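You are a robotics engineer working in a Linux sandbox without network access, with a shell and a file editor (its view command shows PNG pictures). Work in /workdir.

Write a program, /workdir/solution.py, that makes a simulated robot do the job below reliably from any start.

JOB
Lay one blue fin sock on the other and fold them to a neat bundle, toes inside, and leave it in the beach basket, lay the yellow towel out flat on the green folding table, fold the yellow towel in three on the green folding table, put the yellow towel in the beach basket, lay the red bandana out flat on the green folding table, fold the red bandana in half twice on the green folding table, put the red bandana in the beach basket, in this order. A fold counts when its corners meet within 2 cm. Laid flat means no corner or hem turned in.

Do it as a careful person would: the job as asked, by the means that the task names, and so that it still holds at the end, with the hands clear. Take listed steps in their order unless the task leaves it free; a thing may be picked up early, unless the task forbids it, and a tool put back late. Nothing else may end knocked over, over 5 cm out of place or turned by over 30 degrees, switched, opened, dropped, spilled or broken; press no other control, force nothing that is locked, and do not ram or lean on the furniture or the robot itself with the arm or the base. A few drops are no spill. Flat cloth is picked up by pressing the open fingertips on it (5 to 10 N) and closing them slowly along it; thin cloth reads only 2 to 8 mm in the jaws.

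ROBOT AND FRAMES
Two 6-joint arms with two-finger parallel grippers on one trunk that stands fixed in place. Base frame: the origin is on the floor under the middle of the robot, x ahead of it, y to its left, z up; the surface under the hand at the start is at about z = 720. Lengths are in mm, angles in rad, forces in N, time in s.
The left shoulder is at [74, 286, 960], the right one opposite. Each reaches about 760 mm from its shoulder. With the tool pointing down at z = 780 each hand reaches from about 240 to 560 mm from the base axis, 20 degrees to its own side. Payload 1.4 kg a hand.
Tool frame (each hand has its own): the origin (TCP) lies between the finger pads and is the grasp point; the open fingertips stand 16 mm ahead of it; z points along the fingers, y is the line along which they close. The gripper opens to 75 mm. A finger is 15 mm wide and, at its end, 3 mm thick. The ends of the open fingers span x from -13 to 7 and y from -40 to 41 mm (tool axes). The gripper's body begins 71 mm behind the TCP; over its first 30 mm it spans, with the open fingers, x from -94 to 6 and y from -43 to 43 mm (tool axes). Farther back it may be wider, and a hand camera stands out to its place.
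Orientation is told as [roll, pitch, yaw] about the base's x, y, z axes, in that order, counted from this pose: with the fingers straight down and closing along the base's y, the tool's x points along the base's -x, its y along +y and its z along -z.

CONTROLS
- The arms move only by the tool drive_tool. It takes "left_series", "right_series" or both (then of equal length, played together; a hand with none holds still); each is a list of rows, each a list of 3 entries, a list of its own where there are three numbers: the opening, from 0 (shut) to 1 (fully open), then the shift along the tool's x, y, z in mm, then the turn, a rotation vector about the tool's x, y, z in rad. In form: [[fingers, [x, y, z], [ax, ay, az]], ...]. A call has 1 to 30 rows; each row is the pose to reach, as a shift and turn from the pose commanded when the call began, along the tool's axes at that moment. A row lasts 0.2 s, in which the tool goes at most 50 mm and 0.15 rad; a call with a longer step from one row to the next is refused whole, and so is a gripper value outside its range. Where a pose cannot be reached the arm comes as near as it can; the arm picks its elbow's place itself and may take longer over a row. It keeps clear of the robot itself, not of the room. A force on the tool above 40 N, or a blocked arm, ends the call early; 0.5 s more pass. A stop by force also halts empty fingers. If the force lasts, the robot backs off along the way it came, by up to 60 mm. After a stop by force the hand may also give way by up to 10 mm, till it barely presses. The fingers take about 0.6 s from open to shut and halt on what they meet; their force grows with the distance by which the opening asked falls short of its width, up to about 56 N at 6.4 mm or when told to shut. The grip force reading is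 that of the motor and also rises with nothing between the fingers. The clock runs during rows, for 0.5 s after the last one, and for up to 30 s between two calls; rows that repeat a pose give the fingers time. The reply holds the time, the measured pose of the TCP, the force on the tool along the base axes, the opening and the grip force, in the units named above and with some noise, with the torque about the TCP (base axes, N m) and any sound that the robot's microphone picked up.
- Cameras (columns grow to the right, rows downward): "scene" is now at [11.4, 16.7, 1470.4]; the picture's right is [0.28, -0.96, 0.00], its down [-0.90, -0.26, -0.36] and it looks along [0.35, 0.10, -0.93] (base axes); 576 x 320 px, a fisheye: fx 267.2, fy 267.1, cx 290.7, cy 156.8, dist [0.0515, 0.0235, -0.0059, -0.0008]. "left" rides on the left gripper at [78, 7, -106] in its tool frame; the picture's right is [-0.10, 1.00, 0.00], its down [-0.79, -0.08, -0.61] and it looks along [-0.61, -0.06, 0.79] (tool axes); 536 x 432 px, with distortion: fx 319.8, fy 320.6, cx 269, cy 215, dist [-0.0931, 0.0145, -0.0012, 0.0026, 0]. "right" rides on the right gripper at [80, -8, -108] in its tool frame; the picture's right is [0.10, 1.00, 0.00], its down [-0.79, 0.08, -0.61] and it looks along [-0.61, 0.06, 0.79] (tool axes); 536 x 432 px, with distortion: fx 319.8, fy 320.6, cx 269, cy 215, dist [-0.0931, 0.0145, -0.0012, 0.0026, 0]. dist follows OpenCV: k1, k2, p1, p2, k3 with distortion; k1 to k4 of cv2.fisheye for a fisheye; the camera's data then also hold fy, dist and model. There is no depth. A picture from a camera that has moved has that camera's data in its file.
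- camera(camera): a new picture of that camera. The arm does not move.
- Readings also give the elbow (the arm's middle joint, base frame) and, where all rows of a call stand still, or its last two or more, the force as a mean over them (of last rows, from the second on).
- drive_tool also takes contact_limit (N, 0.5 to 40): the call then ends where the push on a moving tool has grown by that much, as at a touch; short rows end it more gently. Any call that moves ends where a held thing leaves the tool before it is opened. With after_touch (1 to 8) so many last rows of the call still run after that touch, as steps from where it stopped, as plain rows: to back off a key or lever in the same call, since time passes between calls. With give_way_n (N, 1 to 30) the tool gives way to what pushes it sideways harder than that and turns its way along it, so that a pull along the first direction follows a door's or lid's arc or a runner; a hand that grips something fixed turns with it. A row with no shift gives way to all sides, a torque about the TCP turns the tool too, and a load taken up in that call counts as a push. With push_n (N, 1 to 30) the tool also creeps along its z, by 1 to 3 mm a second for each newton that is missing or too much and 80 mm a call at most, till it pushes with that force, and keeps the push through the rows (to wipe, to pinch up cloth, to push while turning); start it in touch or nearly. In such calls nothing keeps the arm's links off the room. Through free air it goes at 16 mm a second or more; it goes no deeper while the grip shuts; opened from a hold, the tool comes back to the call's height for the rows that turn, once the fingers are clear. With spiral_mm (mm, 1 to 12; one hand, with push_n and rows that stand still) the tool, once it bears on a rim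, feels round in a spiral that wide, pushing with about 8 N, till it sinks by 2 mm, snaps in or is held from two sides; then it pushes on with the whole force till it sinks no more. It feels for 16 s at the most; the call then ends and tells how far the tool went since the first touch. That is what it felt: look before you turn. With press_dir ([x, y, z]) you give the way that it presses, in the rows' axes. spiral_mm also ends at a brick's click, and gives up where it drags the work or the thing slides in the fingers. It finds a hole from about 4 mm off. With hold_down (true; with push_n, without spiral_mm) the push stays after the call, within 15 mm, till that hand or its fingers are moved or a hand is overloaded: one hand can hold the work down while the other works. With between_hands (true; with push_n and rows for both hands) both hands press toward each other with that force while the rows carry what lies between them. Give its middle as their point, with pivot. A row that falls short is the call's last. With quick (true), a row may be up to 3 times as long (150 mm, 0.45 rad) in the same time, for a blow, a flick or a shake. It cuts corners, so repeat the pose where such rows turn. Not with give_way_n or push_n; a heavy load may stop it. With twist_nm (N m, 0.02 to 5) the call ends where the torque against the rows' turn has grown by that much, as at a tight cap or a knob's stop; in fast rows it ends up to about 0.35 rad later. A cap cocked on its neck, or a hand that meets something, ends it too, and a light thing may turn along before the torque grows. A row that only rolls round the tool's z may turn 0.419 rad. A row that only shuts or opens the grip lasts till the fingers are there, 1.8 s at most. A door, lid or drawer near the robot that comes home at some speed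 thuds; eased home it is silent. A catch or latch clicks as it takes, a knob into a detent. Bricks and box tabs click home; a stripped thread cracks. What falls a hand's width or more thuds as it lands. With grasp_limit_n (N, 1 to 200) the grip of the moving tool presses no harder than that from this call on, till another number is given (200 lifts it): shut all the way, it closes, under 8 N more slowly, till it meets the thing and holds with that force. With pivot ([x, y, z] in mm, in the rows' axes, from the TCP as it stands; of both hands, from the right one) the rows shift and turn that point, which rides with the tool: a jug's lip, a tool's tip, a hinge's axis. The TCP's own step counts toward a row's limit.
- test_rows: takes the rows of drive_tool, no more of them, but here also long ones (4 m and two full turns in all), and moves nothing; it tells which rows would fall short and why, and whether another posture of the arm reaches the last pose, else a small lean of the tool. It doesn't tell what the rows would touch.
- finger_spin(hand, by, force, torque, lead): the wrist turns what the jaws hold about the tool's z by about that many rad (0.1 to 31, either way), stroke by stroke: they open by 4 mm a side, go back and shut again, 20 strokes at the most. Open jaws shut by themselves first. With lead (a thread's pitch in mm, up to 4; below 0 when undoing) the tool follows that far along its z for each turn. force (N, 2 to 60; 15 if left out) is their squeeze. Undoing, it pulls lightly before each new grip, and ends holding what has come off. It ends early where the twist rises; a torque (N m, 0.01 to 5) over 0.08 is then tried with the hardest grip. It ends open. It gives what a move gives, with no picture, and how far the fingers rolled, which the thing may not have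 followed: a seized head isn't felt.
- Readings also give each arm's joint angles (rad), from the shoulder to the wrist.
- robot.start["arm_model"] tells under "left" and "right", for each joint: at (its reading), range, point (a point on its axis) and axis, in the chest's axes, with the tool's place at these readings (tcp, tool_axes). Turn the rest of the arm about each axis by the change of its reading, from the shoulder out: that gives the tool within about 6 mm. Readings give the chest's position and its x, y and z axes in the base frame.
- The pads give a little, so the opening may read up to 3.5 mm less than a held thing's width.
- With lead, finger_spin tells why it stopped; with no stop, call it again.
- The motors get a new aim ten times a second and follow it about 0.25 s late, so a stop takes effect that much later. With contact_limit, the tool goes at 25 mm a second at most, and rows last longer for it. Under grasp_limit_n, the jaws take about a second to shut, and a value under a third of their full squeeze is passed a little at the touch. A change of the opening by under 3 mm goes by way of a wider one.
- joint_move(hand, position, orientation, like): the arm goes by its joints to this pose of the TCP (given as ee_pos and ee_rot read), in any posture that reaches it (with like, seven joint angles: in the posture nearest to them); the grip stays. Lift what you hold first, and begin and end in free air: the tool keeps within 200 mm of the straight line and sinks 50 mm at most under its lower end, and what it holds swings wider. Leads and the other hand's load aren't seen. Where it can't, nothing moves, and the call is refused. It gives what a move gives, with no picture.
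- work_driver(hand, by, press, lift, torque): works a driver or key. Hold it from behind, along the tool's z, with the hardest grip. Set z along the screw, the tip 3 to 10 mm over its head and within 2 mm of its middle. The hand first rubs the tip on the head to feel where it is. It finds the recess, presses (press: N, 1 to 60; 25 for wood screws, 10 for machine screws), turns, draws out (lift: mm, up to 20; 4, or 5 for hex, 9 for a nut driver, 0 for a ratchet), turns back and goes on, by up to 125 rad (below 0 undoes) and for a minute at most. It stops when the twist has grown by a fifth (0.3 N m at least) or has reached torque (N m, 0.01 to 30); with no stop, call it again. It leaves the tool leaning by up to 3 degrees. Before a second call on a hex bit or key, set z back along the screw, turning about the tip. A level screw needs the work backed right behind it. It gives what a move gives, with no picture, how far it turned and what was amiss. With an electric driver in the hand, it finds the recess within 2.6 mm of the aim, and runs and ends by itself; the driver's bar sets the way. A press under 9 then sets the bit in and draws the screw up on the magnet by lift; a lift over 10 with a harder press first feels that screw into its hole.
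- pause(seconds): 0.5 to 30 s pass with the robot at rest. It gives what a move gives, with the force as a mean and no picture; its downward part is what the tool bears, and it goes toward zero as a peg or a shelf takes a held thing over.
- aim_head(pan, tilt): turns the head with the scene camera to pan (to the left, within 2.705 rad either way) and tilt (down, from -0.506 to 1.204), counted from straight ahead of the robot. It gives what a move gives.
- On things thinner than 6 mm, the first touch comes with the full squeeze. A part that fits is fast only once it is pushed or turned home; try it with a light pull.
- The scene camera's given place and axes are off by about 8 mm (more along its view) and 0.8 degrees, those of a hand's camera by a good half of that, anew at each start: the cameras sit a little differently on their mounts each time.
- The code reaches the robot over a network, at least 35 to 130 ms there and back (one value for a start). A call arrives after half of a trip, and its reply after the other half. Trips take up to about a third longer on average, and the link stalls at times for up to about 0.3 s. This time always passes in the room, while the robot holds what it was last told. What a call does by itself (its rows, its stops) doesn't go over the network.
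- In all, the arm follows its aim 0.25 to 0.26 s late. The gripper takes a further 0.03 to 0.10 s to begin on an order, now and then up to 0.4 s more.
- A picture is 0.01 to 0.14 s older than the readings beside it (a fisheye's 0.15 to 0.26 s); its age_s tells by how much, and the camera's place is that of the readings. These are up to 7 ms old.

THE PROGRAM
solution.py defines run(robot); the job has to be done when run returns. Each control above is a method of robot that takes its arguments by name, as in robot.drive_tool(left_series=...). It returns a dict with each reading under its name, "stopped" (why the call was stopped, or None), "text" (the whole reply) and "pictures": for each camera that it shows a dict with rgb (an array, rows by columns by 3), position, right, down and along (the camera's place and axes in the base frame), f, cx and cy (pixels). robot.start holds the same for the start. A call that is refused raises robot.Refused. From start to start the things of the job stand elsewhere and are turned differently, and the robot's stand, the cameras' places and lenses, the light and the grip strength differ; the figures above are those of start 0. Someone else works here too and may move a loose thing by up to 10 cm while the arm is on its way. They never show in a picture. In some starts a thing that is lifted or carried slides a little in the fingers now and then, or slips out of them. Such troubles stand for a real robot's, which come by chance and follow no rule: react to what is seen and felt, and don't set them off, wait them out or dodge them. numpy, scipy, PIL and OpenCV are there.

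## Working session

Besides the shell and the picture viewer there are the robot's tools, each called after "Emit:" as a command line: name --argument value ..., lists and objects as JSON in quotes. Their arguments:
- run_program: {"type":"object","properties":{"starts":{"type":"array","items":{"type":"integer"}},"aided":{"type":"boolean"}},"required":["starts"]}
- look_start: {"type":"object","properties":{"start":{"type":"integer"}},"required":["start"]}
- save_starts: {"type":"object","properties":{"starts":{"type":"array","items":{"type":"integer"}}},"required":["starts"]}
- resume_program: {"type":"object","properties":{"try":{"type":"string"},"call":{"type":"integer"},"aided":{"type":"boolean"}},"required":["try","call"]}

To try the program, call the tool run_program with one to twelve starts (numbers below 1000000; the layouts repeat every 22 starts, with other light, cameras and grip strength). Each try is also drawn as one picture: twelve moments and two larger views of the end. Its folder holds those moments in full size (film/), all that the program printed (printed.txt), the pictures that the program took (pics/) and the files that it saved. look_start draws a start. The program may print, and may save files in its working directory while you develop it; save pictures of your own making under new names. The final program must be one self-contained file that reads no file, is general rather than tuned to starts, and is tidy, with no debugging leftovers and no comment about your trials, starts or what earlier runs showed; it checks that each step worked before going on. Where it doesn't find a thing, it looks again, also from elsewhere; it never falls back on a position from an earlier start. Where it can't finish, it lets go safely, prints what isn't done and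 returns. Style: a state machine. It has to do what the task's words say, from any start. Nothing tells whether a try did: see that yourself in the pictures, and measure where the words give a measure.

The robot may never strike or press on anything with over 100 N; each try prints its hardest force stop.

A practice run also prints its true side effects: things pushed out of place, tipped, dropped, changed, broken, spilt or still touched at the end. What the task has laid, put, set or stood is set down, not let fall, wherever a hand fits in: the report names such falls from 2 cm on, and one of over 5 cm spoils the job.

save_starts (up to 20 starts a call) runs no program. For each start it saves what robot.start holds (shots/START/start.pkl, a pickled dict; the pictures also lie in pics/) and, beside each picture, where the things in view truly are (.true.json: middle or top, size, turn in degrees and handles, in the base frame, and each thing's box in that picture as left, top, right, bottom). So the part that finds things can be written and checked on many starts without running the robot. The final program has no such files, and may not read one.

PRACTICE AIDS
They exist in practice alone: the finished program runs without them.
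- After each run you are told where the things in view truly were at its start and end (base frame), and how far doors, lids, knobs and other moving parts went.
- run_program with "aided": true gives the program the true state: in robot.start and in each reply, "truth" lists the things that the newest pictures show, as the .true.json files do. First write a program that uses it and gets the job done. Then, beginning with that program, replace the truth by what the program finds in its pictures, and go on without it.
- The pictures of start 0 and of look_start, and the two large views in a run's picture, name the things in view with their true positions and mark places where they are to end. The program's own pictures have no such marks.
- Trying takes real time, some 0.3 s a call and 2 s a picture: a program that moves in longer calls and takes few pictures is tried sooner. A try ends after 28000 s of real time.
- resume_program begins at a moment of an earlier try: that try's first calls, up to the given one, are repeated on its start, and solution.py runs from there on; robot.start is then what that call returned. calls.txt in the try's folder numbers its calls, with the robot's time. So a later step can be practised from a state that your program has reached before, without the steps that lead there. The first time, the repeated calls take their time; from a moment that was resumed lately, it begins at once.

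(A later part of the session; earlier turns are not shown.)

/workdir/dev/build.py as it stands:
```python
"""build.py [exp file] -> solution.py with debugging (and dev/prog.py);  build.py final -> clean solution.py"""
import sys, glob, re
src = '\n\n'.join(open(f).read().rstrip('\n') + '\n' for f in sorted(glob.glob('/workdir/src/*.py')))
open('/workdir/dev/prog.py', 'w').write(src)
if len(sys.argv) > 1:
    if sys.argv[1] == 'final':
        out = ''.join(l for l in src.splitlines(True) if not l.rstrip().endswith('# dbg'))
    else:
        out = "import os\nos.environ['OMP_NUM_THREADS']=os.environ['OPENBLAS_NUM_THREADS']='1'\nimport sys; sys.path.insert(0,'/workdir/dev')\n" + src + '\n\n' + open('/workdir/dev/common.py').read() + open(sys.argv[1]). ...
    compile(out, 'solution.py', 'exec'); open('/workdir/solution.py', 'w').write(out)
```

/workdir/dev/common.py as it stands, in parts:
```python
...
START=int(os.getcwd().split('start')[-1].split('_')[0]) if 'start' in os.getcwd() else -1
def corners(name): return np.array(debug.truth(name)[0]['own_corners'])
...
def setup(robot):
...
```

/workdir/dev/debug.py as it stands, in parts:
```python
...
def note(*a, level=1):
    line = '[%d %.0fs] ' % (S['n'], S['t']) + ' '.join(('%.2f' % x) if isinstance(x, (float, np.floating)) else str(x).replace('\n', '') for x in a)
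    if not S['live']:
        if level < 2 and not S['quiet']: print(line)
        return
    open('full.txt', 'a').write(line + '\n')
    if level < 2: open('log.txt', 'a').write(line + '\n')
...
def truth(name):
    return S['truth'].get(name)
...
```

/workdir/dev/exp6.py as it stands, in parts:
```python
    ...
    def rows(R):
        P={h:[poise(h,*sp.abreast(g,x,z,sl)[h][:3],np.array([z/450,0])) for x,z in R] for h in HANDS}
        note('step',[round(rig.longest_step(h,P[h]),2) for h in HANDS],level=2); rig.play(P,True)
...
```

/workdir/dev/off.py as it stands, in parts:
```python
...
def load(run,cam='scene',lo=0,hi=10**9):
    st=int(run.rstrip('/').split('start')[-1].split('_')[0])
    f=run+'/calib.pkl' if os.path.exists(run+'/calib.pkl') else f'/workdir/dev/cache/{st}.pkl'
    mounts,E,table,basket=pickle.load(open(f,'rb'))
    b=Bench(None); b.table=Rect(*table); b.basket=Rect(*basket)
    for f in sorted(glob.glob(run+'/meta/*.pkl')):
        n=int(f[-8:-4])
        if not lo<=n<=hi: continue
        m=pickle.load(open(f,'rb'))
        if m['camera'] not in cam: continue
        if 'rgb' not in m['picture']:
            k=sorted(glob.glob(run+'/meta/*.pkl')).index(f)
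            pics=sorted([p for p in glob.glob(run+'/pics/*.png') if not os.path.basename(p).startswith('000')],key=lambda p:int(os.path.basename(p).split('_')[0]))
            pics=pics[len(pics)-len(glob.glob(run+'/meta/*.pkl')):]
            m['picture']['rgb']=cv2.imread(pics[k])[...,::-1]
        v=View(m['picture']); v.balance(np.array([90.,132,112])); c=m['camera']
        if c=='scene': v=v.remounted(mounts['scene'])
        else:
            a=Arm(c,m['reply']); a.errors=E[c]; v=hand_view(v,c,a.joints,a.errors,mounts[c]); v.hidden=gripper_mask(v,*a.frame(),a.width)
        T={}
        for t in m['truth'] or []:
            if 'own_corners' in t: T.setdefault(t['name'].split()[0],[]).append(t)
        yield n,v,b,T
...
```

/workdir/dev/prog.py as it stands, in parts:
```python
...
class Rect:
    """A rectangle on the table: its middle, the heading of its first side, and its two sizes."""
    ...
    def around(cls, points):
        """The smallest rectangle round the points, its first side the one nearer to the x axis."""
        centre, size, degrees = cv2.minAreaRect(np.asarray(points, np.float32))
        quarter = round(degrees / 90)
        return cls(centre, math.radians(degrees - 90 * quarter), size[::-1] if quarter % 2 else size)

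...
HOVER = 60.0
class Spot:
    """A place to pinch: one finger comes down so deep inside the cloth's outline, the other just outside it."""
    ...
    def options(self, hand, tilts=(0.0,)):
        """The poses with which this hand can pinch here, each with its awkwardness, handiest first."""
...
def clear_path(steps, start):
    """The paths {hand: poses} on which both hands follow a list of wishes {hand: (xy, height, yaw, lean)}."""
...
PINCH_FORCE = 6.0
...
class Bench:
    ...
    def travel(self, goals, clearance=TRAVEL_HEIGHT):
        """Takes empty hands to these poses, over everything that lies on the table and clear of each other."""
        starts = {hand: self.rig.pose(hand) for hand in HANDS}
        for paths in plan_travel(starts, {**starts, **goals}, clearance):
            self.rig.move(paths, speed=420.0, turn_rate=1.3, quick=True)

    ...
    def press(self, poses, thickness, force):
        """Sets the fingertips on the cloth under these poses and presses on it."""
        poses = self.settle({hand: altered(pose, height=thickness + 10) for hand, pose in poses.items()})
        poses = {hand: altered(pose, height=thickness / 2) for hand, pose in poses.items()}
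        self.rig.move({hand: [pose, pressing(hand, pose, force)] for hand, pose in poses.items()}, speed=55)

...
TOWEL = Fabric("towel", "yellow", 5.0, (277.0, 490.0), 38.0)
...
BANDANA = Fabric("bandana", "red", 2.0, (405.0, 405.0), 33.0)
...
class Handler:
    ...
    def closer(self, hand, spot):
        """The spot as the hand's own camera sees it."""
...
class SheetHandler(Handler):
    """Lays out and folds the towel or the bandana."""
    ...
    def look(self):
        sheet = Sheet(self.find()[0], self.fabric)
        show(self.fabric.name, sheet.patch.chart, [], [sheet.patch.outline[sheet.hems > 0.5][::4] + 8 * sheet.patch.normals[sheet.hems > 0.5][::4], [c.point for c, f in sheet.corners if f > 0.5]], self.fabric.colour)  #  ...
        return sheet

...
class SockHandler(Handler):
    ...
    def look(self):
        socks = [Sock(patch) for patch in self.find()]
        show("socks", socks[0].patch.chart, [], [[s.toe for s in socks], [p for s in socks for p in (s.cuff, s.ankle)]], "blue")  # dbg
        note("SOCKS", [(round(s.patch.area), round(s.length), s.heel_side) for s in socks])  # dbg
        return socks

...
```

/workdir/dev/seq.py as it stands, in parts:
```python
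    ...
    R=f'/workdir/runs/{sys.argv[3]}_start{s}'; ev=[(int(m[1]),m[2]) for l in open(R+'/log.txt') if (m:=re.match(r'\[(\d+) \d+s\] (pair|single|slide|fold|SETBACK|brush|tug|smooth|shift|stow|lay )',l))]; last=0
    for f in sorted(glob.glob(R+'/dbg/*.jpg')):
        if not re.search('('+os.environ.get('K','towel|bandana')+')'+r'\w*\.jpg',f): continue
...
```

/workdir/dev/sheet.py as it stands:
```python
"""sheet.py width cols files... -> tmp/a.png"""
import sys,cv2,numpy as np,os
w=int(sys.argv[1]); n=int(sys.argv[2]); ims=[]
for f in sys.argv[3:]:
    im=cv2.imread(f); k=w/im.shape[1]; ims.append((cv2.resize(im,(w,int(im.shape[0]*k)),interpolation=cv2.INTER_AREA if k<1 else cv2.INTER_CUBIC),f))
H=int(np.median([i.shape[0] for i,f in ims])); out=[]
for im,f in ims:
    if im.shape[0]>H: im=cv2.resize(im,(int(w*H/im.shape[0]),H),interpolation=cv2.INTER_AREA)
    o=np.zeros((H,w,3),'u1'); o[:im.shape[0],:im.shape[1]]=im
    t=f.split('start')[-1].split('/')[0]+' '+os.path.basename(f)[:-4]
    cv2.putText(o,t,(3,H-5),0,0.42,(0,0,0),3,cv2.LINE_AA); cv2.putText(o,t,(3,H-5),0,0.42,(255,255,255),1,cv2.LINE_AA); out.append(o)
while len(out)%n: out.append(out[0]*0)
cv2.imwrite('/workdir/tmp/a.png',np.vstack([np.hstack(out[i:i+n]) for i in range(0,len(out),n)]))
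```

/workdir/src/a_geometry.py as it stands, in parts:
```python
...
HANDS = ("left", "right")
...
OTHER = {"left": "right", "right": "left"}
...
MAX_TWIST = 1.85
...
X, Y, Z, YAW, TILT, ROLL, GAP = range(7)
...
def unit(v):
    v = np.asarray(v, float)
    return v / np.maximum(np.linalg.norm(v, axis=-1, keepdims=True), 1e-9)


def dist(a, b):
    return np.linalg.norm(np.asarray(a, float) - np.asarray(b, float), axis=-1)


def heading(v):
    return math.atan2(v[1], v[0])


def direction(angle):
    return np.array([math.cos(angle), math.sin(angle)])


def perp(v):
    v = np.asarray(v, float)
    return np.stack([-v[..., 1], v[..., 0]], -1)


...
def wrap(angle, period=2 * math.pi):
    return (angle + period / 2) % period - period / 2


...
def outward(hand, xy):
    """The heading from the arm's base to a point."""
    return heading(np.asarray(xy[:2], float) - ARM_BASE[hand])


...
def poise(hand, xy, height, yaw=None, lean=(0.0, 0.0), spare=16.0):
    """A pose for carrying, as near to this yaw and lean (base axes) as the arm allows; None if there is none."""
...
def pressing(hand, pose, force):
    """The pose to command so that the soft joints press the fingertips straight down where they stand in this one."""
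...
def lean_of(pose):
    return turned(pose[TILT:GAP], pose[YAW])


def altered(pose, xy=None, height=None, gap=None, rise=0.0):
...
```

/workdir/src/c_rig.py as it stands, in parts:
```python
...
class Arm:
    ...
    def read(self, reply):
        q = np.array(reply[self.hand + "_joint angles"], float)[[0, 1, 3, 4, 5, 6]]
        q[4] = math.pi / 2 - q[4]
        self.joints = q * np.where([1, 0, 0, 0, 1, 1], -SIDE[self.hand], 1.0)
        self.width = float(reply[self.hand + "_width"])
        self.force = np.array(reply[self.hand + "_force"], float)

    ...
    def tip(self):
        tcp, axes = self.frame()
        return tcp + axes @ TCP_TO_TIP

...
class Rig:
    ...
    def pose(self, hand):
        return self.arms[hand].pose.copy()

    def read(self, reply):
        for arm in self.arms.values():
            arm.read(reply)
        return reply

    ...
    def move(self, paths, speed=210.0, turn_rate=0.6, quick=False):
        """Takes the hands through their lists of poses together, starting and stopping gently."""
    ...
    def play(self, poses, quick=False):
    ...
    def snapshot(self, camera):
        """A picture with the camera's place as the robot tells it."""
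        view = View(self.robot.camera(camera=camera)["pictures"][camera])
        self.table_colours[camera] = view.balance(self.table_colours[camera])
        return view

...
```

```bash
cd /workdir; for s in 4 2 6 8 14 20; do echo == $s; W=200 dev/lg runs/021_start$s/log.txt | grep -E "taut|LOOK|VARIANT|FOLD" | cut -c1-170; done
```

```text
== 4
[24 52s] LOOK open 0.15 flat False [0.23 0.05 0.02 0.02 0.16 0.06] [139 169 211 109] [290 172] 0.66
[40 83s] LOOK open 0.25 flat False [0.84 0.03 0.15 0.09] [233 210 255 172] [166 420] 0.64
[58 111s] taut 467.45 [2.8 #1:73 1.8 #3:9] length 228.00 265 flip [1 1] [0.6 np.int6416 np.int6435]
[67 126s] LOOK open 0.50 flat False [0.91 0.64 0.87 0.42] [402 319 411 351] [297 550] 0.53
[78 151s] taut 380.59 [2.0 #1:10 1.6 #2:12] length 404.00 388 flip [1 1] [0.6 np.int646 np.int640]
[89 167s] LOOK open 0.86 flat False [0.75 0.87 0.54 0.1] [414 389 329 364] [402 422] 0.89
[101 194s] taut 406.08 [1.8 #0:12 1.3 #3:11] length 424.00 397 flip [1 1] [0.6 np.int646 np.int640]
[112 209s] LOOK open 1.00 flat False [0.72 0.59 0.83 0.89] [398 401 402 412] [426 428] 0.98
[132 237s] FOLD1 open 0.47 flat False [0.18 0.17 0.66 0.76] [406 21 395 19] [205 434] 0.95 [[230 195 721] [251 196 724] [261 -199 737] [258 -210 722]]
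[132 237s] VARIANT bandana FOLD1 -0.50 35 [[-23 19 17] [-15 4 4]]
[177 302s] LOOK open 0.47 flat False [0.17 0.49 0.41 0.18] [408 26 401 17] [444 201] 0.95
[185 318s] LOOK open 0.47 flat False [0.19 0.19 0.72 0.83] [401 26 394 18] [209 428] 0.95
[203 356s] taut 338.75 [2.4 #1:18 2.2 #2:50] length 384.00 395 flip [0 0] [0.0 np.int6416 np.int640]
[214 370s] LOOK open 0.93 flat False [0.83 0.87 0.5 0.58] [407 337 400 413] [425 427] 0.91
[226 392s] taut 400.63 [0.8 #0:9 2.0 #3:14] length 420.00 393 flip [1 1] [0.0 np.int6416 np.int6435]
[245 421s] LOOK open 0.93 flat False [0.79 0.63 0.84] [400 332 394 354] [395 425] 0.98
[253 437s] LOOK open 0.81 flat False [0.18 0.35 0.79 0.51] [399 289 396 326] [449 363] 0.88
[272 466s] taut 342.37 [2.5 #3:19 1.9 #2:7] length 400.00 383 flip [0 0] [0.6 np.int6416 np.int6435]
[293 496s] LOOK open 0.99 flat False [0.71 0.72 0.87] [400 383 375 408] [426 425] 0.97
[328 552s] LOOK open 0.99 flat False [0.21 0.82] [399 384 384 402] [421 428] 0.97
[372 602s] FOLD1 open 0.98 flat False [0.17 0.81] [403 356 383 405] [428 426] 0.96 [[650 212 721] [595 -140 725] [213 -161 721] [248 242 730]]
[372 602s] VARIANT bandana FOLD1 -0.50 35 [[-7 -25 5] [-28 -31 1]]
[424 686s] FOLD2 open 0.62 flat False [0.58 0.91 0.19] [390 69 390 394] [357 459] 0.67 [[288 -258 721] [265 -193 721] [270 197 721] [598 -21 729]]
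[424 686s] VARIANT bandana FOLD2 0.00 35 [[20 -2 1] [17 -10 1]]
== 2
[87 124s] LOOK open 0.14 flat False [0.02 0.09 0.06 0.46] [143 153 195 127] [290 187] 0.62
[103 154s] LOOK open 0.40 flat False [0.01 0.02 0.0 0.11 0.89] [306 212 176 408] [225 545] 0.62
[115 181s] taut 380.78 [1.9 #2:20 2.3 #3:10] length 304.00 341 flip [0 0] [0.0 np.int646 np.int6435]
[124 194s] LOOK open 0.50 flat False [0.21 0.03 0.9] [356 387 392 400] [413 418] 0.53
[137 221s] taut 348.38 [1.6 #2:6 2.0 #3:39] length 408.00 412 flip [0 0] [0.0 np.int646 np.int640]
[148 235s] LOOK open 1.00 flat True [0.8 0.61 0.89 0.73] [413 402 400 402] [427 423] 0.98 [[659 -219 726] [637 182 733] [237 175 721] [246 -227 723]]
[165 266s] FOLD1 open 0.44 flat False [0.18 0.18 0.1 0.95] [40 373 40 406] [197 431] 0.93 [[238 -218 757] [270 153 731] [236 172 721] [243 -234 721]]
[165 266s] VARIANT bandana FOLD1 -0.50 35 [[-5 -20 37] [-44 -8 11]]
[210 327s] LOOK open 0.46 flat False [0.11 0.1 0.49 0.18] [48 369 44 411] [439 218] 0.86
[218 342s] LOOK open 0.46 flat False [0.18 0.18 0.22 0.33] [42 369 42 409] [215 427] 0.91
[230 359s] taut 386.38 [1.9 #1:32 1.5 #0:45] length 348.00 350 flip [0 0] [0.0 np.int6416 np.int640]
[243 373s] LOOK open 0.90 flat False [0.77 0.86 0.12 0.68] [341 400 314 411] [388 426] 0.95
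[254 390s] taut 377.04 [1.4 #2:12 2.1 #3:12] length 420.00 385 flip [1 1] [0.0 np.int6416 np.int640]
[265 403s] LOOK open 0.92 flat True [0.71 0.7 0.72 0.82] [355 405 382 366] [394 428] 0.97 [[613 -205 726] [600 200 732] [220 168 753] [258 -195 732]]
[276 426s] taut 384.81 [2.2 #1:19 1.6 #0:18] length 412.00 385 flip [1 1] [0.6 np.int6416 np.int6435]
[304 470s] LOOK open 0.98 flat False [0.84 0.36] [400 387 404 404] [426 426] 0.96
[354 546s] LOOK open 0.53 flat False [0.18 0.18 0.81 0.63] [405 34 396 41] [233 428] 0.95
[365 566s] taut 376.60 [2.1 #1:4 1.7 #2:7] length 424.00 398 flip [0 0] [0.6 np.int646 np.int640]
[384 598s] LOOK open 0.97 flat False [0.81 0.38 0.78] [375 399 391 361] [425 425] 0.96
[392 614s] LOOK open 0.87 flat False [0.83 0.82 0.37] [377 368 397 318] [440 387] 0.90
== 6
[24 65s] LOOK open 0.13 flat False [0.03 0.07 0.07 0.07] [133 162 169 147] [279 170] 0.66
[40 97s] LOOK open 0.23 flat False [0.16 0.03 0.04 0.04 0.41] [192 54 71 177] [188 306] 0.70
[62 132s] taut 355.46 [2.3 #3:66 2.8 #1:84] length 324.00 359 flip [0 0] [0.0 np.int6416 np.int640]
[71 149s] LOOK open 0.65 flat False [0.76 0.03 0.06 0.93] [340 418 271 202] [424 397] 0.67
[79 164s] LOOK open 0.67 flat False [0.81 0.68 0.03 0.16] [320 385 257 198] [401 399] 0.74
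[96 202s] taut 363.09 [2.2 #0:17 1.9 #1:9] length 420.00 379 flip [1 1] [0.6 np.int646 np.int6435]
[107 218s] LOOK open 0.97 flat False [0.89 0.84 0.67] [396 367 406 415] [426 422] 0.96
[130 270s] taut 372.67 [2.1 #3:14 2.5 #2:6] length 436.00 374 flip [1 1] [0.0 np.int6416 np.int6435]
[151 300s] LOOK open 0.92 flat False [0.26 0.72 0.43 0.83] [398 396 331 373] [408 425] 0.94
[168 330s] taut 379.06 [2.2 #0:7 1.8 #1:23] length 440.00 373 flip [1 1] [0.0 np.int6416 np.int6435]
[179 344s] LOOK open 0.90 flat False [0.71 0.47 0.46 0.81] [385 371 353 398] [395 425] 0.96
[187 359s] LOOK open 0.89 flat False [0.62 0.52 0.86] [344 388 326 394] [429 385] 0.95
[199 384s] taut 353.72 [2.3 #3:4 1.3 #0:26] length 428.00 373 flip [0 0] [0.0 np.int6416 np.int6435]
[215 405s] LOOK open 0.98 flat False [0.51 0.72 0.12] [397 380 400 395] [423 423] 0.97
[258 474s] FOLD1 open 0.48 flat False [0.17 0.18 0.6 0.44] [44 396 51 378] [211 430] 0.94 [[235 122 726] [288 -270 735] [338 -266 724] [276 107 727]]
[258 474s] VARIANT bandana FOLD1 -0.50 35 [[-30 6 4] [-33 -7 7]]
[305 541s] LOOK open 0.49 flat False [0.23 0.14 0.18 0.34] [45 405 59 379] [437 216] 0.93
[313 556s] LOOK open 0.49 flat False [0.17 0.19 0.13 0.5] [47 404 58 379] [216 431] 0.95
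[340 592s] taut 524.07 [1.3 #3:33 1.7 #1:17] length 284.00 263 flip [0 0] [0.0 np.int6416 np.int6435]
[349 604s] LOOK open 0.47 flat False [0.1 0.19 0.08] [351 394 371 369] [293 532] 0.52
== 8
[90 126s] LOOK open 0.19 flat False [0.01 0.03 0.03 0.08 0.13] [133 164 173 132] [272 197] 0.67
[106 152s] LOOK open 0.40 flat False [0.39 0.11] [305 219 202 356] [213 530] 0.67
[120 177s] taut 400.14 [2.3 #0:80 2.8 #3:9] length 332.00 353 flip [0 0] [0.6 np.int646 np.int640]
[139 206s] LOOK open 0.78 flat False [0.73 0.11 0.17 0.3] [375 113 315 381] [415 421] 0.79
[147 222s] LOOK open 0.80 flat False [0.1 0.76 0.17] [366 112 324 391] [427 419] 0.79
[158 244s] taut 360.06 [1.8 #2:22 2.2 #3:7] length 420.00 385 flip [1 1] [0.6 np.int646 np.int640]
[169 263s] LOOK open 0.88 flat False [0.77 0.75 0.05 0.18] [333 406 385 348] [398 422] 0.93
[192 326s] taut 376.38 [1.6 #1:14 2.7 #0:14] length 376.00 376 flip [1 1] [0.6 np.int646 np.int640]
[203 346s] LOOK open 0.87 flat False [0.4 0.55 0.74 0.11] [318 385 352 401] [390 418] 0.93
[211 361s] LOOK open 0.77 flat False [0.04 0.33 0.28 0.85] [285 386 328 403] [433 362] 0.88
[232 388s] taut 381.72 [1.7 #2:4 1.7 #1:7] length 412.00 395 flip [0 0] [0.6 np.int646 np.int6435]
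[251 421s] LOOK open 0.98 flat False [0.45 0.64 0.66] [386 392 388 372] [428 424] 0.97
[259 437s] LOOK open 0.95 flat False [0.08 0.59 0.5 0.81] [389 392 393 350] [432 415] 0.95
[270 453s] taut 378.75 [1.7 #1:13 1.7 #0:2] length 384.00 376 flip [0 0] [0.0 np.int646 np.int640]
[289 484s] LOOK open 0.98 flat False [0.23 0.76 0.79] [402 400 381 395] [428 425] 0.96
[326 542s] FOLD1 open 0.46 flat False [0.17 0.18 0.06 0.39] [406 62 375 46] [199 427] 0.95 [[225 140 721] [280 126 747] [296 -248 759] [275 -263 721]]
[326 542s] VARIANT bandana FOLD1 -0.50 0 [[-9 -18 39] [-36 -12 27]]
[373 610s] LOOK open 0.46 flat False [0.47 0.13 0.17 0.16] [406 65 357 52] [430 198] 0.95
== 14
[24 66s] LOOK open 0.15 flat False [0.03 0.85] [150 159 186 130] [280 174] 0.69
[40 104s] LOOK open 0.31 flat False [0.16 0.17 0.61 0.15] [399 121 109 397] [178 508] 0.66
[56 128s] taut 435.11 [2.7 #1:144 2.5 #3:27] length 300.00 320 flip [0 0] [0.0 np.int646 np.int6435]
[67 142s] LOOK open 0.61 flat False [0.82 0.01 0.07 0.23] [355 198 354 393] [408 399] 0.65
[75 156s] LOOK open 0.65 flat False [0.16 0.84 0.76 0.44] [354 257 401 394] [418 409] 0.66
[83 172s] LOOK open 0.64 flat False [0.64 0.53 0.76] [368 220 359 411] [436 378] 0.68
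[96 195s] taut 371.64 [2.1 #1:16 2.3 #2:35] length 420.00 377 flip [1 1] [0.0 np.int6416 np.int640]
[107 208s] LOOK open 0.84 flat False [0.9 0.76 0.14 0.13] [417 308 333 320] [364 425] 0.94
[130 255s] taut 371.17 [2.4 #0:13 1.6 #3:15] length 420.00 375 flip [1 1] [0.6 np.int6416 np.int640]
[147 282s] LOOK open 0.88 flat False [0.84 0.72 0.15 0.18] [395 316 408 337] [375 426] 0.97
[158 298s] taut 378.03 [2.0 #1:11 1.8 #2:25] length 456.00 375 flip [1 1] [0.6 np.int6416 np.int6435]
[169 314s] LOOK open 0.91 flat False [0.81 0.91 0.79 0.32] [410 349 359 381] [398 424] 0.95
[186 343s] taut 372.13 [2.2 #0:11 2.5 #3:19] length 440.00 379 flip [1 1] [0.6 np.int6416 np.int640]
[217 386s] LOOK open 0.98 flat False [0.92 0.55] [390 405 393 391] [422 426] 0.96
[262 436s] FOLD1 open 0.97 flat False [0.28 0.72 0.82] [395 405 384 395] [424 421] 0.96 [[230 204 727] [633 167 721] [604 -216 725] [210 -190 728]]
[262 436s] VARIANT bandana FOLD1 0.00 35 [[8 -3 5] [-24 -8 1]]
[310 510s] FOLD2 open 0.38 flat False [0.16 0.17 0.37] [61 320 122 378] [198 353] 0.85 [[285 -12 746] [330 -329 757] [436 -379 722] [244 -53 728]]
[310 510s] VARIANT bandana FOLD2 -0.90 0 [[5 -1 37] [-8 -38 26]]
== 20
[24 68s] LOOK open 0.23 flat False [0.06 0.41 0.32 0.21] [152 156 195 174] [262 230] 0.65
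[40 94s] LOOK open 0.43 flat False [0.14 0.0 0.0] [219 335 350 198] [214 564] 0.65
[60 130s] taut 369.84 [2.8 #2:127 2.3 #1:31] length 304.00 325 flip [0 0] [0.0 np.int6416 np.int640]
[71 143s] LOOK open 0.74 flat False [0.75 0.15 0.0 0.44] [326 393 371 127] [395 439] 0.75
[79 158s] LOOK open 0.75 flat False [0.62 0.12 0.61 0.13] [334 382 369 119] [426 390] 0.79
[87 169s] LOOK open 0.75 flat False [0.36 0.81 0.12] [320 398 370 119] [415 403] 0.79
[98 186s] taut 375.89 [2.0 #0:28 1.9 #1:14] length 424.00 386 flip [1 1] [0.0 np.int646 np.int6435]
[109 200s] LOOK open 0.91 flat False [0.53 0.81 0.54 0.77] [368 376 357 414] [390 424] 0.95
[125 236s] LOOK open 0.51 flat False [0.13 0.06 0.02 0.01 0.66] [96 323 253 262] [303 394] 0.79
[138 262s] taut 339.41 [1.6 #0:68 1.7 #1:5] length 368.00 371 flip [0 0] [0.6 np.int646 np.int6435]
[157 292s] LOOK open 0.85 flat False [0.72 0.36 0.3 0.69] [302 393 350 402] [386 419] 0.92
[165 308s] LOOK open 0.80 flat False [0.23 0.23 0.09 0.39 0.9] [346 372 329 404] [450 387] 0.81
[191 353s] LOOK open 0.83 flat False [0.43 0.15 0.14 0.42 0.92] [354 359 364 403] [449 385] 0.85
[199 368s] LOOK open 0.73 flat False [0.65 0.26 0.12 0.04 0.7] [320 355 361 334] [392 432] 0.77
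[211 390s] taut 318.65 [2.3 #1:43 1.8 #2:28] length 408.00 393 flip [0 0] [0.6 np.int6416 np.int6435]
[220 404s] LOOK open 0.97 flat True [0.71 0.79 0.61 0.79] [412 402 391 399] [423 424] 0.95 [[622 220 721] [221 189 728] [232 -202 721] [631 -192 733]]
[246 442s] FOLD1 open 0.47 flat False [0.18 0.19 0.0 0.26] [379 42 404 29] [200 446] 0.92 [[192 192 756] [207 219 728] [210 -185 721] [234 -184 737]]
[246 442s] VARIANT bandana FOLD1 -0.90 35 [[-14 -12 17] [21 15 36]]
[305 520s] LOOK open 0.46 flat False [0.08 0.22 0.8 0.17] [357 55 410 30] [432 205] 0.92
[313 536s] LOOK open 0.47 flat False [0.19 0.18 0.03 0.06 0.82] [374 47 408 31] [235 448] 0.79
[326 562s] taut 375.38 [2.1 #0:41 1.9 #3:20] length 392.00 367 flip [0 0] [0.6 np.int6416 np.int6435]
[337 582s] LOOK open 0.91 flat True [0.76 0.7 0.76 0.83] [403 343 410 343] [390 426] 0.97 [[254 209 732] [597 216 721] [604 -194 727] [261 -194 733]]
[348 602s] taut 372.75 [2.1 #1:10 1.6 #2:23] length 412.00 383 flip [1 1] [0.0 np.int646 np.int6435]
[359 621s] LOOK open 0.89 flat False [0.66 0.79 0.28 0.75] [410 388 348 369] [390 422] 0.95
```

```bash
cd /workdir && ls runs/021_start4/pics | grep png | tr '\n' ' '; ls runs/021_start4/meta | tr '\n' ' '; cat shots/4/*scene*.true.json | head -80 2>/dev/null || ls shots/4 shots/4/pics
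```

```text
000_left.png 000_right.png 000_scene.png 007_scene.png 031_scene.png 033_left.png 043_scene.png 052_scene.png 054_left.png 055_right.png 074_scene.png 079_left.png 085_scene.png 087_left.png 088_right.png 099_scene.png 104_scene.png 105_left.png 110_scene.png 112_left.png 113_right.png 123_scene.png 128_scene.png 129_left.png 134_scene.png 136_scene.png 138_left.png 139_right.png 147_left.png 150_left.png 156_scene.png 158_left.png 161_scene.png 170_scene.png 172_scene.png 180_scene.png 182_scene.png 190_scene.png 192_scene.png 200_scene.png 202_scene.png 211_scene.png 213_left.png 214_right.png 221_right.png 231_scene.png 236_scene.png 237_left.png 242_scene.png 244_left.png 245_right.png 255_scene.png 260_scene.png 265_scene.png 269_left.png 274_scene.png 282_scene.png 284_left.png 285_right.png 292_right.png 302_scene.png 307_scene.png 312_scene.png 316_left.png 323_scene.png 325_left.png 326_right.png 332_right.png 339_right.png 345_right.png 350_scene.png 353_scene.png 356_scene.png 359_scene.png 363_scene.png 366_scene.png 369_scene.png 372_scene.png 374_left.png 375_right.png 381_right.png 387_left.png 390_left.png 395_scene.png 398_scene.png 401_scene.png 404_scene.png 407_left.png 411_scene.png 414_scene.png 417_scene.png 420_scene.png 429_scene.png 431_scene.png 439_scene.png 441_scene.png 443_left.png 444_right.png 450_left.png 453_left.png 456_scene.png 458_right.png 0006.pkl 0024.pkl 0026.pkl 0033.pkl 0040.pkl 0042.pkl 0043.pkl 0058.pkl 0062.pkl 0067.pkl 0069.pkl 0070.pkl 0078.pkl 0083.pkl 0084.pkl 0089.pkl 0091.pkl 0092.pkl 0101.pkl 0106.pkl 0107.pkl 0112.pkl 0114.pkl 0116.pkl 0117.pkl 0124.pkl 0127.pkl 0132.pkl 0134.pkl 0137.pkl 0145.pkl 0147.pkl 0155.pkl 0157.pkl 0165.pkl 0167.pkl 0175.pkl 0177.pkl 0185.pkl 0187.pkl 0188.pkl 0194.pkl 0203.pkl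 0208.pkl 0209.pkl 0214.pkl 0216.pkl 0217.pkl 0226.pkl 0231.pkl 0236.pkl 0240.pkl 0245.pkl 0253.pkl 0255.pkl 0256.pkl 0263.pkl 0272.pkl 0277.pkl 0282.pkl 0286.pkl 0293.pkl 0295.pkl 0296.pkl 0302.pkl 0308.pkl 0314.pkl 0319.pkl 0322.pkl 0325.pkl 0328.pkl 0332.pkl 0335.pkl 0338.pkl 0341.pkl 0343.pkl 0344.pkl 0350.pkl 0356.pkl 0359.pkl 0363.pkl 0366.pkl 0369.pkl 0372.pkl 0375.pkl 0379.pkl 0382.pkl 0385.pkl 0388.pkl 0397.pkl 0399.pkl 0407.pkl 0409.pkl 0411.pkl 0412.pkl 0418.pkl 0421.pkl 0424.pkl 0426.pkl cat: 'shots/4/*scene*.true.json': No such file or directory
```

```bash
cd /workdir && P=runs/021_start4/pics; python3 dev/sheet.py 480 3 $P/105_left.png $P/129_left.png $P/147_left.png $P/150_left.png $P/158_left.png $P/237_left.png $P/269_left.png $P/450_left.png $P/453_left.png; ls shots shots/0 shots/0/pics; python3 -c "
import pickle
m=pickle.load(open('runs/021_start4/meta/0132.pkl','rb'))
for t in m['truth']: print(t)
"
```

```text
shots:
0
1
10
11
12
13
14
15
16
17
18
19
2
20
21
22
23
3
4
5
6
7
8
9

shots/0:
pics
start.pkl

shots/0/pics:
000_left.json
000_left.png
000_left.true.json
000_right.json
000_right.png
000_right.true.json
000_scene.json
000_scene.png
000_scene.true.json
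{'name': 'beach basket', 'top': [562.0, -427.0, 724.0], 'size': [282.0, 392.0], 'yaw': -94.0}
{'name': 'blue fin sock', 'centre': [502.0, -432.0, 734.0], 'corners': [[428.0, -478.0, 725.0], [516.0, -496.0, 738.0], [537.0, -372.0, 733.0], [459.0, -378.0, 730.0]], 'top_z': 750.0, 'own_corners': [[537.0, -408.0, 728.0], [428.0, -478.0, 725.0], [523.0, -442.0, 725.0], [518.0, -464.0, 726.0]], 'lies_open': 0.45, 'neck': [510.0, -454.0, 741.0]}
{'name': 'blue fin sock', 'centre': [504.0, -431.0, 753.0], 'corners': [[419.0, -455.0, 747.0], [557.0, -500.0, 737.0], [586.0, -439.0, 732.0], [454.0, -367.0, 733.0]], 'top_z': 793.0, 'own_corners': [[525.0, -426.0, 756.0], [431.0, -460.0, 737.0], [556.0, -439.0, 738.0], [525.0, -466.0, 742.0]], 'lies_open': 0.48, 'neck': [498.0, -430.0, 771.0]}
{'name': 'yellow towel', 'centre': [332.0, 473.0, 746.0], 'corners': [[241.0, 472.0, 729.0], [311.0, 354.0, 735.0], [416.0, 487.0, 747.0], [319.0, 601.0, 709.0]], 'top_z': 804.0, 'own_corners': [[328.0, 457.0, 722.0], [332.0, 566.0, 721.0], [338.0, 540.0, 759.0], [275.0, 392.0, 723.0]], 'lies_open': 0.21}
{'name': 'green folding table', 'top': [500.0, -40.0, 720.0], 'size': [1180.0, 680.0], 'yaw': -90.0}
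{'name': 'red bandana', 'centre': [324.0, 1.0, 723.0], 'corners': [[237.0, 209.0, 731.0], [233.0, -203.0, 722.0], [429.0, -204.0, 721.0], [418.0, 213.0, 721.0]], 'top_z': 738.0, 'own_corners': [[230.0, 195.0, 721.0], [251.0, 196.0, 724.0], [261.0, -199.0, 737.0], [258.0, -210.0, 722.0]], 'lies_open': 0.47}
{'name': 'beach basket', 'centre': [562.0, -427.0, 740.0], 'size': [290.0, 400.0, 40.0], 'yaw': -94.0, 'tilt': 0, 'foot_top_z': [720.0, 760.0]}
```

View /workdir/tmp/a.png

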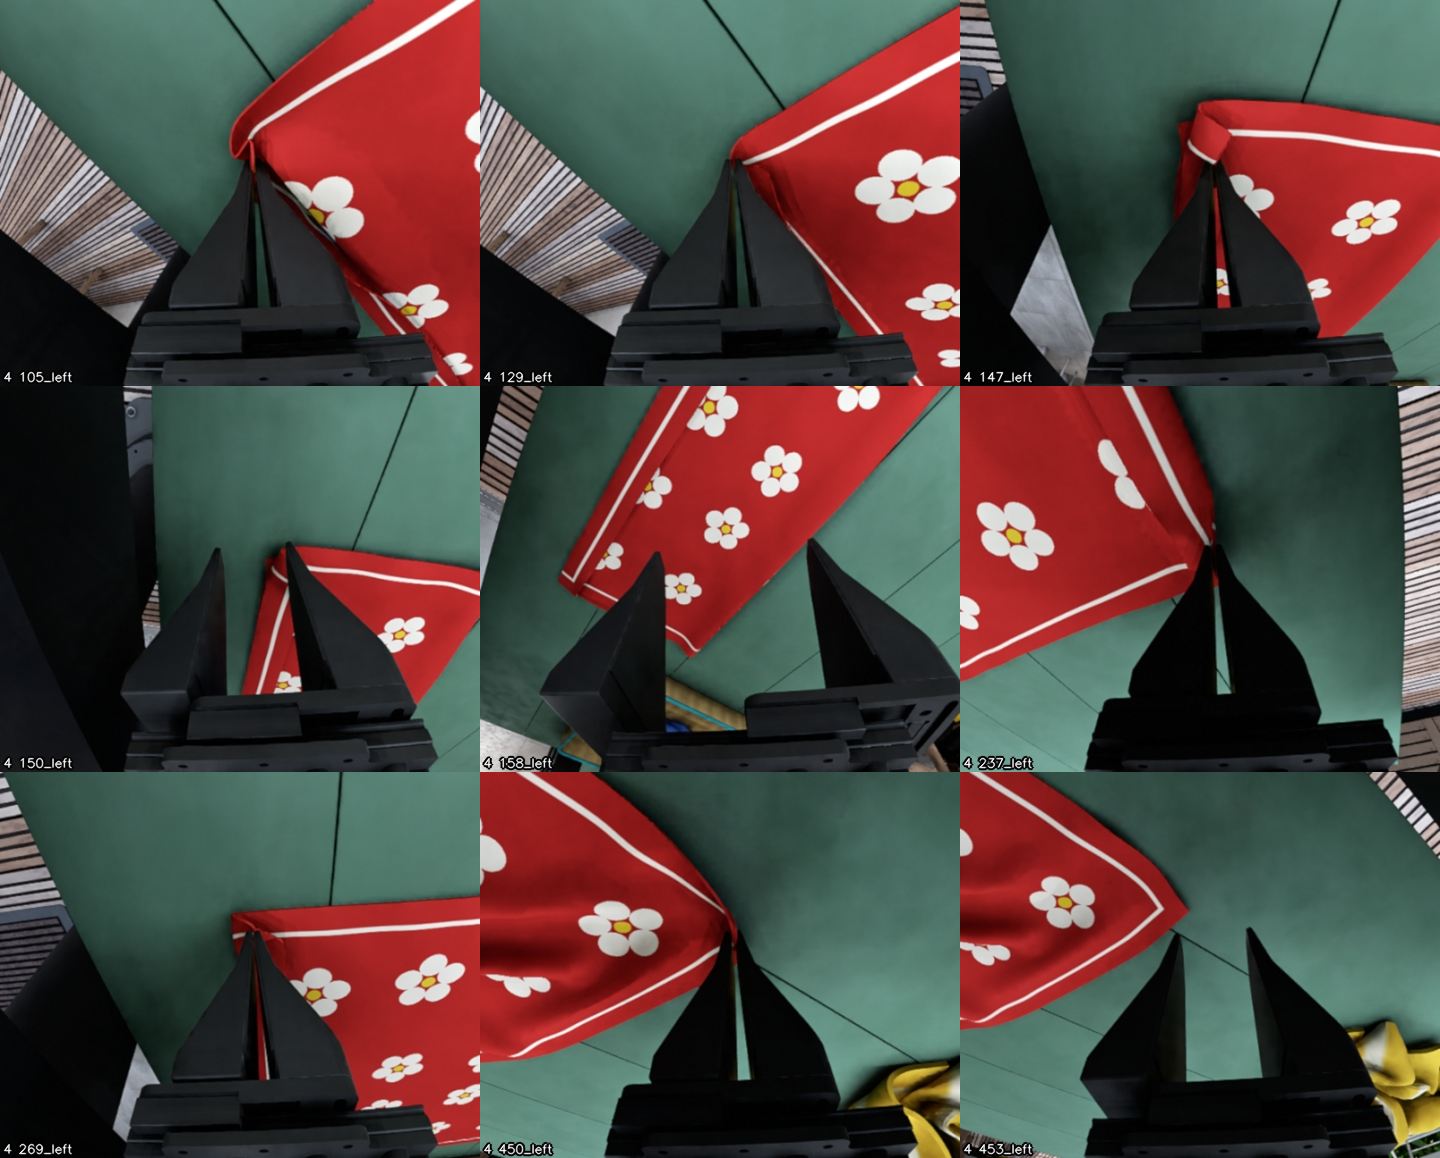

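```bash
cd /workdir && cat >> dev/common.py <<'E'
def popq():
    import json
    L=open('/workdir/dev/queue.txt').read().split('\n'); open('/workdir/dev/queue.txt','w').write('\n'.join(L[1:])); open('variant.txt','w').write(L[0]); return eval('dict('+L[0]+')')
E
cat > dev/exp7.py <<'E'
def experiment(robot):
    V=dict(phi=90,a=33,b=10,tw=1.0,follow=1.0,H=100,over=0,stretch=0,low=8,rel='sweep',sweep=35,out=0,share=1.0,lean=0,slack=0.14); V.update(popq()); note('V',V)
    b=setup(robot); rig=b.rig; fab=BANDANA if START in(4,2) else TOWEL; sp=SheetHandler(b,fab); s=sp.look()
    C=corners(fab.colour); R=Rect.around(C[:,:2]); ids=[dist(C[:,:2],p).argmin() for p in R.corners()]; Q=C[ids,:2]; Q=Q+11*unit(Q-Q.mean(0))
    src,dst=({'left':3,'right':0},{'left':2,'right':1}) if V['out'] else ({'left':2,'right':1},{'left':3,'right':0})
    phi=math.radians(V['phi']); G={}; D={}
    for h in HANDS:
        c=Q[src[h]]; t=c+V['share']*(Q[dst[h]]-c); along=unit(Q[src[OTHER[h]]]-c); way=unit(t-c); inw=unit(math.cos(phi)*way+math.sin(phi)*along)
        off=V['a']*along+V['b']*way; depth=min(V['a']/max(math.sin(phi),.01),V['b']/max(math.cos(phi),.01))+(5 if 46<V['phi']<85 or 5<V['phi']<44 else 0)
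        spot=Spot(c+off-depth*inw,inw,depth,V['slack']); turn=-2*wrap(heading(inw)-heading(way))*V['tw']
        end=t+(V['a']-V['stretch'])*along+(V['over']-V['b'])*way
        p=min(spot.options(h),key=lambda o:o[0]+max(0,abs(o[1][YAW]+turn-outward(h,end))-MAX_TWIST))[1]
        D[h]=dict(c=c,t=t,along=along,way=way,inw=inw,spot=spot,turn=turn,end=end,p=p)
    b.travel({h:altered(D[h]['p'],height=HOVER,gap=70) for h in HANDS})
    for h,d in D.items():
        k=sp.closer(h,Spot(d['c'],d['along']+d['way'],30,pointed=True)); note('seen',h,(k.point-C[ids[src[h]],:2])@np.array([d['along'],d['way']]).T)
        d['spot'].point+=k.point-d['c']; d['p']=d['spot'].pose(d['p']); cl=perp(direction(d['p'][YAW])); d['cl']=cl*np.sign(cl@d['inw'])
    b.press({h:d['p'] for h,d in D.items()},fab.thickness,PINCH_FORCE)
    try: rig.play({h:[altered(rig.pose(h),rig.pose(h)[:2]+V['follow']*(1-sh)*d['p'][GAP]/2*d['cl'],gap=sh*d['p'][GAP]) for sh in (0.75,0.5,0.3,0.12,0.0)] for h,d in D.items()})
    except Setback: rig.play({h:[altered(rig.pose(h),gap=0.0)] for h in HANDS})
    for h,d in D.items(): d['pin']=d['p'][:2]+d['p'][GAP]/2*d['cl']
    rig.move({h:altered(d['p'],d['pin'],height=14,gap=0) for h,d in D.items()},speed=110)
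    for h in HANDS: rig.snapshot(h)
    note('pinch',[(rig.arms[h].width,(corners(fab.colour)[ids[src[h]]]-rig.arms[h].tip()).round()) for h in HANDS])
    H=V['H']; steps=[]
    for sh,z in ((0.04,25),(0.14,0.6*H),(0.3,H),(0.45,H),(0.6,H),(0.8,0.65*H),(0.93,max(28,V['low'])),(1,V['low'])):
        steps.append({h:(d['pin']+sh*(d['end']-d['pin'])-(1-sh)*V['stretch']*d['along'],z+fab.thickness,d['p'][YAW]+min(1,sh*1.1)*d['turn'],(1-sh)*lean_of(d['p'])+sh*V['lean']*d['along']) for h,d in D.items()})
    path=clear_path(steps,{h:rig.pose(h) for h in HANDS}); rig.move(path,speed=130,turn_rate=0.7)
    for h in HANDS: rig.snapshot(h)
    note('arrived',[(rig.arms[h].width,(rig.arms[h].tip()-path[h][-1][:3]).round(),np.degrees([D[h]['p'][YAW],path[h][-1][YAW]]).round()) for h in HANDS])
    P={h:rig.pose(h) for h in HANDS}; O={}
    for h,d in D.items():
        o=unit(d['way']-d['along']); cl=perp(direction(P[h][YAW])); O[h]=cl*np.sign(cl@o),o
    if V['rel']=='press':
        q={h:pressing(h,altered(P[h],height=2*fab.thickness),2) for h in HANDS}; rig.move(q,speed=60)
        rig.move({h:altered(q[h],q[h][:2]+20*O[h][0],gap=40) for h in HANDS},speed=60)
        rig.move({h:[altered(P[h],P[h][:2]+20*O[h][0],gap=40),altered(P[h],P[h][:2]+20*O[h][0]+V['sweep']*O[h][1],gap=40,rise=2)] for h in HANDS},speed=70)
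    else:
        rig.move({h:altered(P[h],P[h][:2]+15*O[h][0]*(V['sweep']>0),gap=36) for h in HANDS},speed=60)
        if V['sweep']: rig.move({h:altered(P[h],P[h][:2]+15*O[h][0]+V['sweep']*O[h][1],gap=36) for h in HANDS},speed=70)
    rig.move({h:[altered(rig.pose(h),rise=30),poise(h,D[h]['t']+[15,0],90,P[h][YAW])+[0,0,0,0,0,0,75]] for h in HANDS},speed=130)
    for h in HANDS: rig.snapshot(h)
    s=sp.look(); C2=corners(fab.colour)
    note('RESULT',open('variant.txt').read(),'|',[np.r_[(e:=C2[ids[src[h]]]-C2[ids[dst[h]]]*V['share']-C[ids[src[h]]]*(1-V['share']))[:2]@d['way'],-e[:2]@d['along'],C2[ids[src[h]],2]-720].round() for h,d in D.items()],'moved',[dist(C2[ids[dst[h]]],C[ids[dst[h]]]).round() for h in HANDS],debug.truth(fab.colour)[0]['lies_open'],debug.truth(fab.colour)[0]['top_z'])
E
cat > dev/rows.py <<'E'
"""rows.py n [w]: for the last n runs, the last six hand pictures and the last chart"""
import sys,cv2,numpy as np,glob,os
n=int(sys.argv[1]); w=int(sys.argv[2]) if len(sys.argv)>2 else 200; k=int(sys.argv[3]) if len(sys.argv)>3 else 6; rows=[]
for R in sorted(glob.glob('/workdir/runs/[0-9]*_start*'))[-n:]:
    P=[p for p in sorted(glob.glob(R+'/pics/*.png'),key=lambda p:int(os.path.basename(p).split('_')[0])) if 'scene' not in p][-k:]
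    o=[cv2.resize(cv2.imread(p)[(50 if i<k-2 else 90):(290 if i<k-2 else 330),130:410],(w,int(w*.86)),interpolation=cv2.INTER_AREA) for i,p in enumerate(P)]
    while len(o)<k: o.append(np.zeros((int(w*.86),w,3),'u1'))
    im=cv2.imread(sorted(glob.glob(R+'/dbg/*.jpg'))[-1]); H,W=im.shape[:2]
    if W>900: im=im[H-490:H-40,W//2-340:W//2+260]
    o.append(cv2.resize(im,(int(w*1.15),int(w*.86)),interpolation=cv2.INTER_AREA)); r=np.hstack(o)
    cv2.putText(r,os.path.basename(R)[:3]+' '+open(R+'/variant.txt').read(),(3,12),0,0.45,(255,255,255),1,cv2.LINE_AA); rows.append(r)
cv2.imwrite('/workdir/tmp/a.png',np.vstack(rows))
E
cat > dev/queue.txt <<'E'
phi=90
phi=45,a=23,b=23
phi=90,tw=0,low=14
phi=0,a=12,b=33,slack=0.6
E
python3 dev/build.py dev/exp7.py
```

```text
(no output)
```

Emit:
resume_program --try "021_start4" --call 112 --aided true

```text
start 4: the program ran to its end; ended at 225 s after 15 calls; force stops 0; side effects: bandana is still touched; picture: runs/022_start4/film.png
truly, at the start (base frame, mm): beach basket top [562.0, -427.0, 724.0], turned -94.0 degrees; blue fin sock middle [380.0, 26.0, 723.0], its own corners (two of the hem, then the upper outer ends) [[229.0, 134.0, 726.0], [343.0, -50.0, 722.0], [566.0, -33.0, 723.0], [556.0, 42.0, 726.0]], the middle of its top edge [359.0, 47.0, 722.0], 100% lying open; blue fin sock middle [375.0, -151.0, 723.0], its own corners (two of the hem, then the upper outer ends) [[254.0, -9.0, 726.0], [320.0, -215.0, 722.0], [541.0, -253.0, 723.0], [549.0, -178.0, 726.0]], the middle of its top edge [359.0, -125.0, 722.0], 100% lying open; yellow towel middle [327.0, 296.0, 741.0], its own corners [[275.0, 336.0, 723.0], [360.0, 420.0, 724.0], [409.0, 360.0, 731.0], [205.0, 237.0, 723.0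]], 26% lying open; green folding table top [500.0, -40.0, 720.0], turned -90.0 degrees; red bandana middle [604.0, 299.0, 749.0], its own corners [[623.0, 312.0, 721.0], [528.0, 172.0, 731.0], [669.0, 329.0, 733.0], [685.0, 436.0, 721.0]], 15% lying open
truly, at the end (base frame, mm): blue fin sock middle [502.0, -432.0, 734.0], its own corners (two of the hem, then the upper outer ends) [[537.0, -408.0, 728.0], [428.0, -478.0, 725.0], [523.0, -442.0, 725.0], [518.0, -464.0, 726.0]], the middle of its top edge [510.0, -454.0, 741.0], 45% lying open; blue fin sock middle [504.0, -431.0, 753.0], its own corners (two of the hem, then the upper outer ends) [[525.0, -426.0, 756.0], [431.0, -460.0, 737.0], [556.0, -439.0, 738.0], [525.0, -466.0, 742.0]], the middle of its top edge [498.0, -430.0, 771.0], 48% lying open; yellow towel middle [332.0, 473.0, 746.0], its own corners [[328.0, 457.0, 722.0], [332.0, 566.0, 721.0], [338.0, 540.0, 759.0], [275.0, 392.0, 723.0]], 21% lying open; green folding table top [500.0, -40.0, 720.0], turned -90.0 degrees; red bandana middle [452.0, -2.0, 722.0], its own corners [[243.0, 196.0, 721.0], [641.0, 185.0, 737.0], [645.0, -179.0, 727.0], [254.0, -207.0, 722.0]], 97% lying open; beach basket middle [562.0, -427.0, 740.0], turned -94.0 degrees
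```

```bash
cd /workdir; ls -d runs/022*; dev/lg runs/022*/log.txt; python3 dev/rows.py 1
```

```text
runs/022_start4
[0 210s] V {phi: 90 a: 33 b: 10 tw: 1.0 follow: 1.0 H: 100 over: 0 stretch: 0 low: 8 rel: sweep sweep: 35 out: 0 share: 1.0 lean: 0 slack: 0.14}
[2 211s] anchor left True [1.06 0.02 0.15]
[3 212s] anchor right True [1.21 -0.25 -1.27]
[8 217s] seen left [7.9 -16.84]
[9 217s] seen right [0.06 -8.52]
[15 225s] pinch [0.1 [-10 26 6] 1.8 [-2 -5 -5]]
[15 225s] Traceback most recent call last: | File "solution.py" line 1813 in run | try: experimentrobot | | File "solution.py" line 1863 in experiment | path=clear_pathsteps{h:rig.poseh for h in HANDS}; rig.movepathspeed=130turn_rate=0.7 | File "solution.py" l
[15 225s] real 679.30
```

```bash
cd /workdir && tail -c 1500 runs/022*/full.txt; ls runs/022*/pics/*.png | tail -5; python3 dev/sheet.py 400 4 $(ls -t runs/022*/pics/*.png | grep -v scene | head -4 | tac); python3 -c "
import pickle
m=pickle.load(open('runs/021_start4/meta/0112.pkl','rb'))
for t in m['truth']:
  if 'red' in t['name']: print(t)
"
```

```text
t [ 655.81 -212.74] [0.71 7.89]
[9 217s] seen right [ 0.06 -8.52]
[10 220s]     l [650.88 178.83 732.     0.01   0.52  -0.    45.  ] off [-0.  0.  5.] F [-0.2  0.5 -0.1] w 44.50
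[10 220s]     r [ 646.43 -194.19  732.      0.01    0.5     0.     45.  ] off [ 1. -1.  2.] F [-1.4  0.   0.8] w 44.50
[11 222s]     l [621.68 184.71 680.89   0.     0.39   0.02  45.  ] off [28. -5. 41.] F [ 1.6 -0.9  8.5] w 44.40
[11 222s]     r [ 616.08 -198.04  681.85    0.02    0.39   -0.02   45.  ] off [31.  3. 40.] F [1.7 0.3 4.8] w 44.60
[12 223s]     l [621.9  162.21 680.89   0.     0.39   0.02   0.  ] off [29.  2. 39.] F [-2.2  1.   6.9] w 1.60
[12 223s]     r [ 615.86 -175.54  681.85    0.02    0.39   -0.02    0.  ] off [32. -0. 40.] F [-1.2 -1.5  7.6] w 1.80
[13 225s]     l [651.1  156.34 734.     0.01   0.54  -0.01   0.  ] off [-1.  3. -3.] F [ 4.2 -1.   0.3] w 0.10
[13 225s]     r [ 646.21 -171.69  734.      0.01    0.5     0.      0.  ] off [ 1. -3. -2.] F [ 0.   0.6 -1.1] w 1.80
[15 225s] pinch [(0.1, array([-10.,  26.,   6.])), (1.8, array([-2., -5., -5.]))]
[15 225s] Traceback (most recent call last): | File "solution.py", line 1813, in run | try: experiment(robot) | | File "solution.py", line 1863, in experiment | path=clear_path(steps,{h:rig.pose(h) for h in HANDS}); rig.move(path,speed=130,turn_rate=0.7) | File "solution.py", line 914, in clear_path | raise Setback("a part of the way is out of reach") | <run_path>.Setback: a part of the way is out of reach | 
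[15 225s] real 679.30
runs/022_start4/pics/145_scene.png
runs/022_start4/pics/147_left.png
runs/022_start4/pics/148_right.png
runs/022_start4/pics/153_left.png
runs/022_start4/pics/154_right.png
{'name': 'red bandana', 'centre': [445.0, 0.0, 721.0], 'corners': [[243.0, 200.0, 721.0], [236.0, -198.0, 722.0], [648.0, -205.0, 724.0], [644.0, 197.0, 721.0]], 'top_z': 731.0, 'own_corners': [[243.0, 200.0, 721.0], [644.0, 197.0, 721.0], [648.0, -205.0, 724.0], [236.0, -198.0, 722.0]], 'lies_open': 1.0}
```

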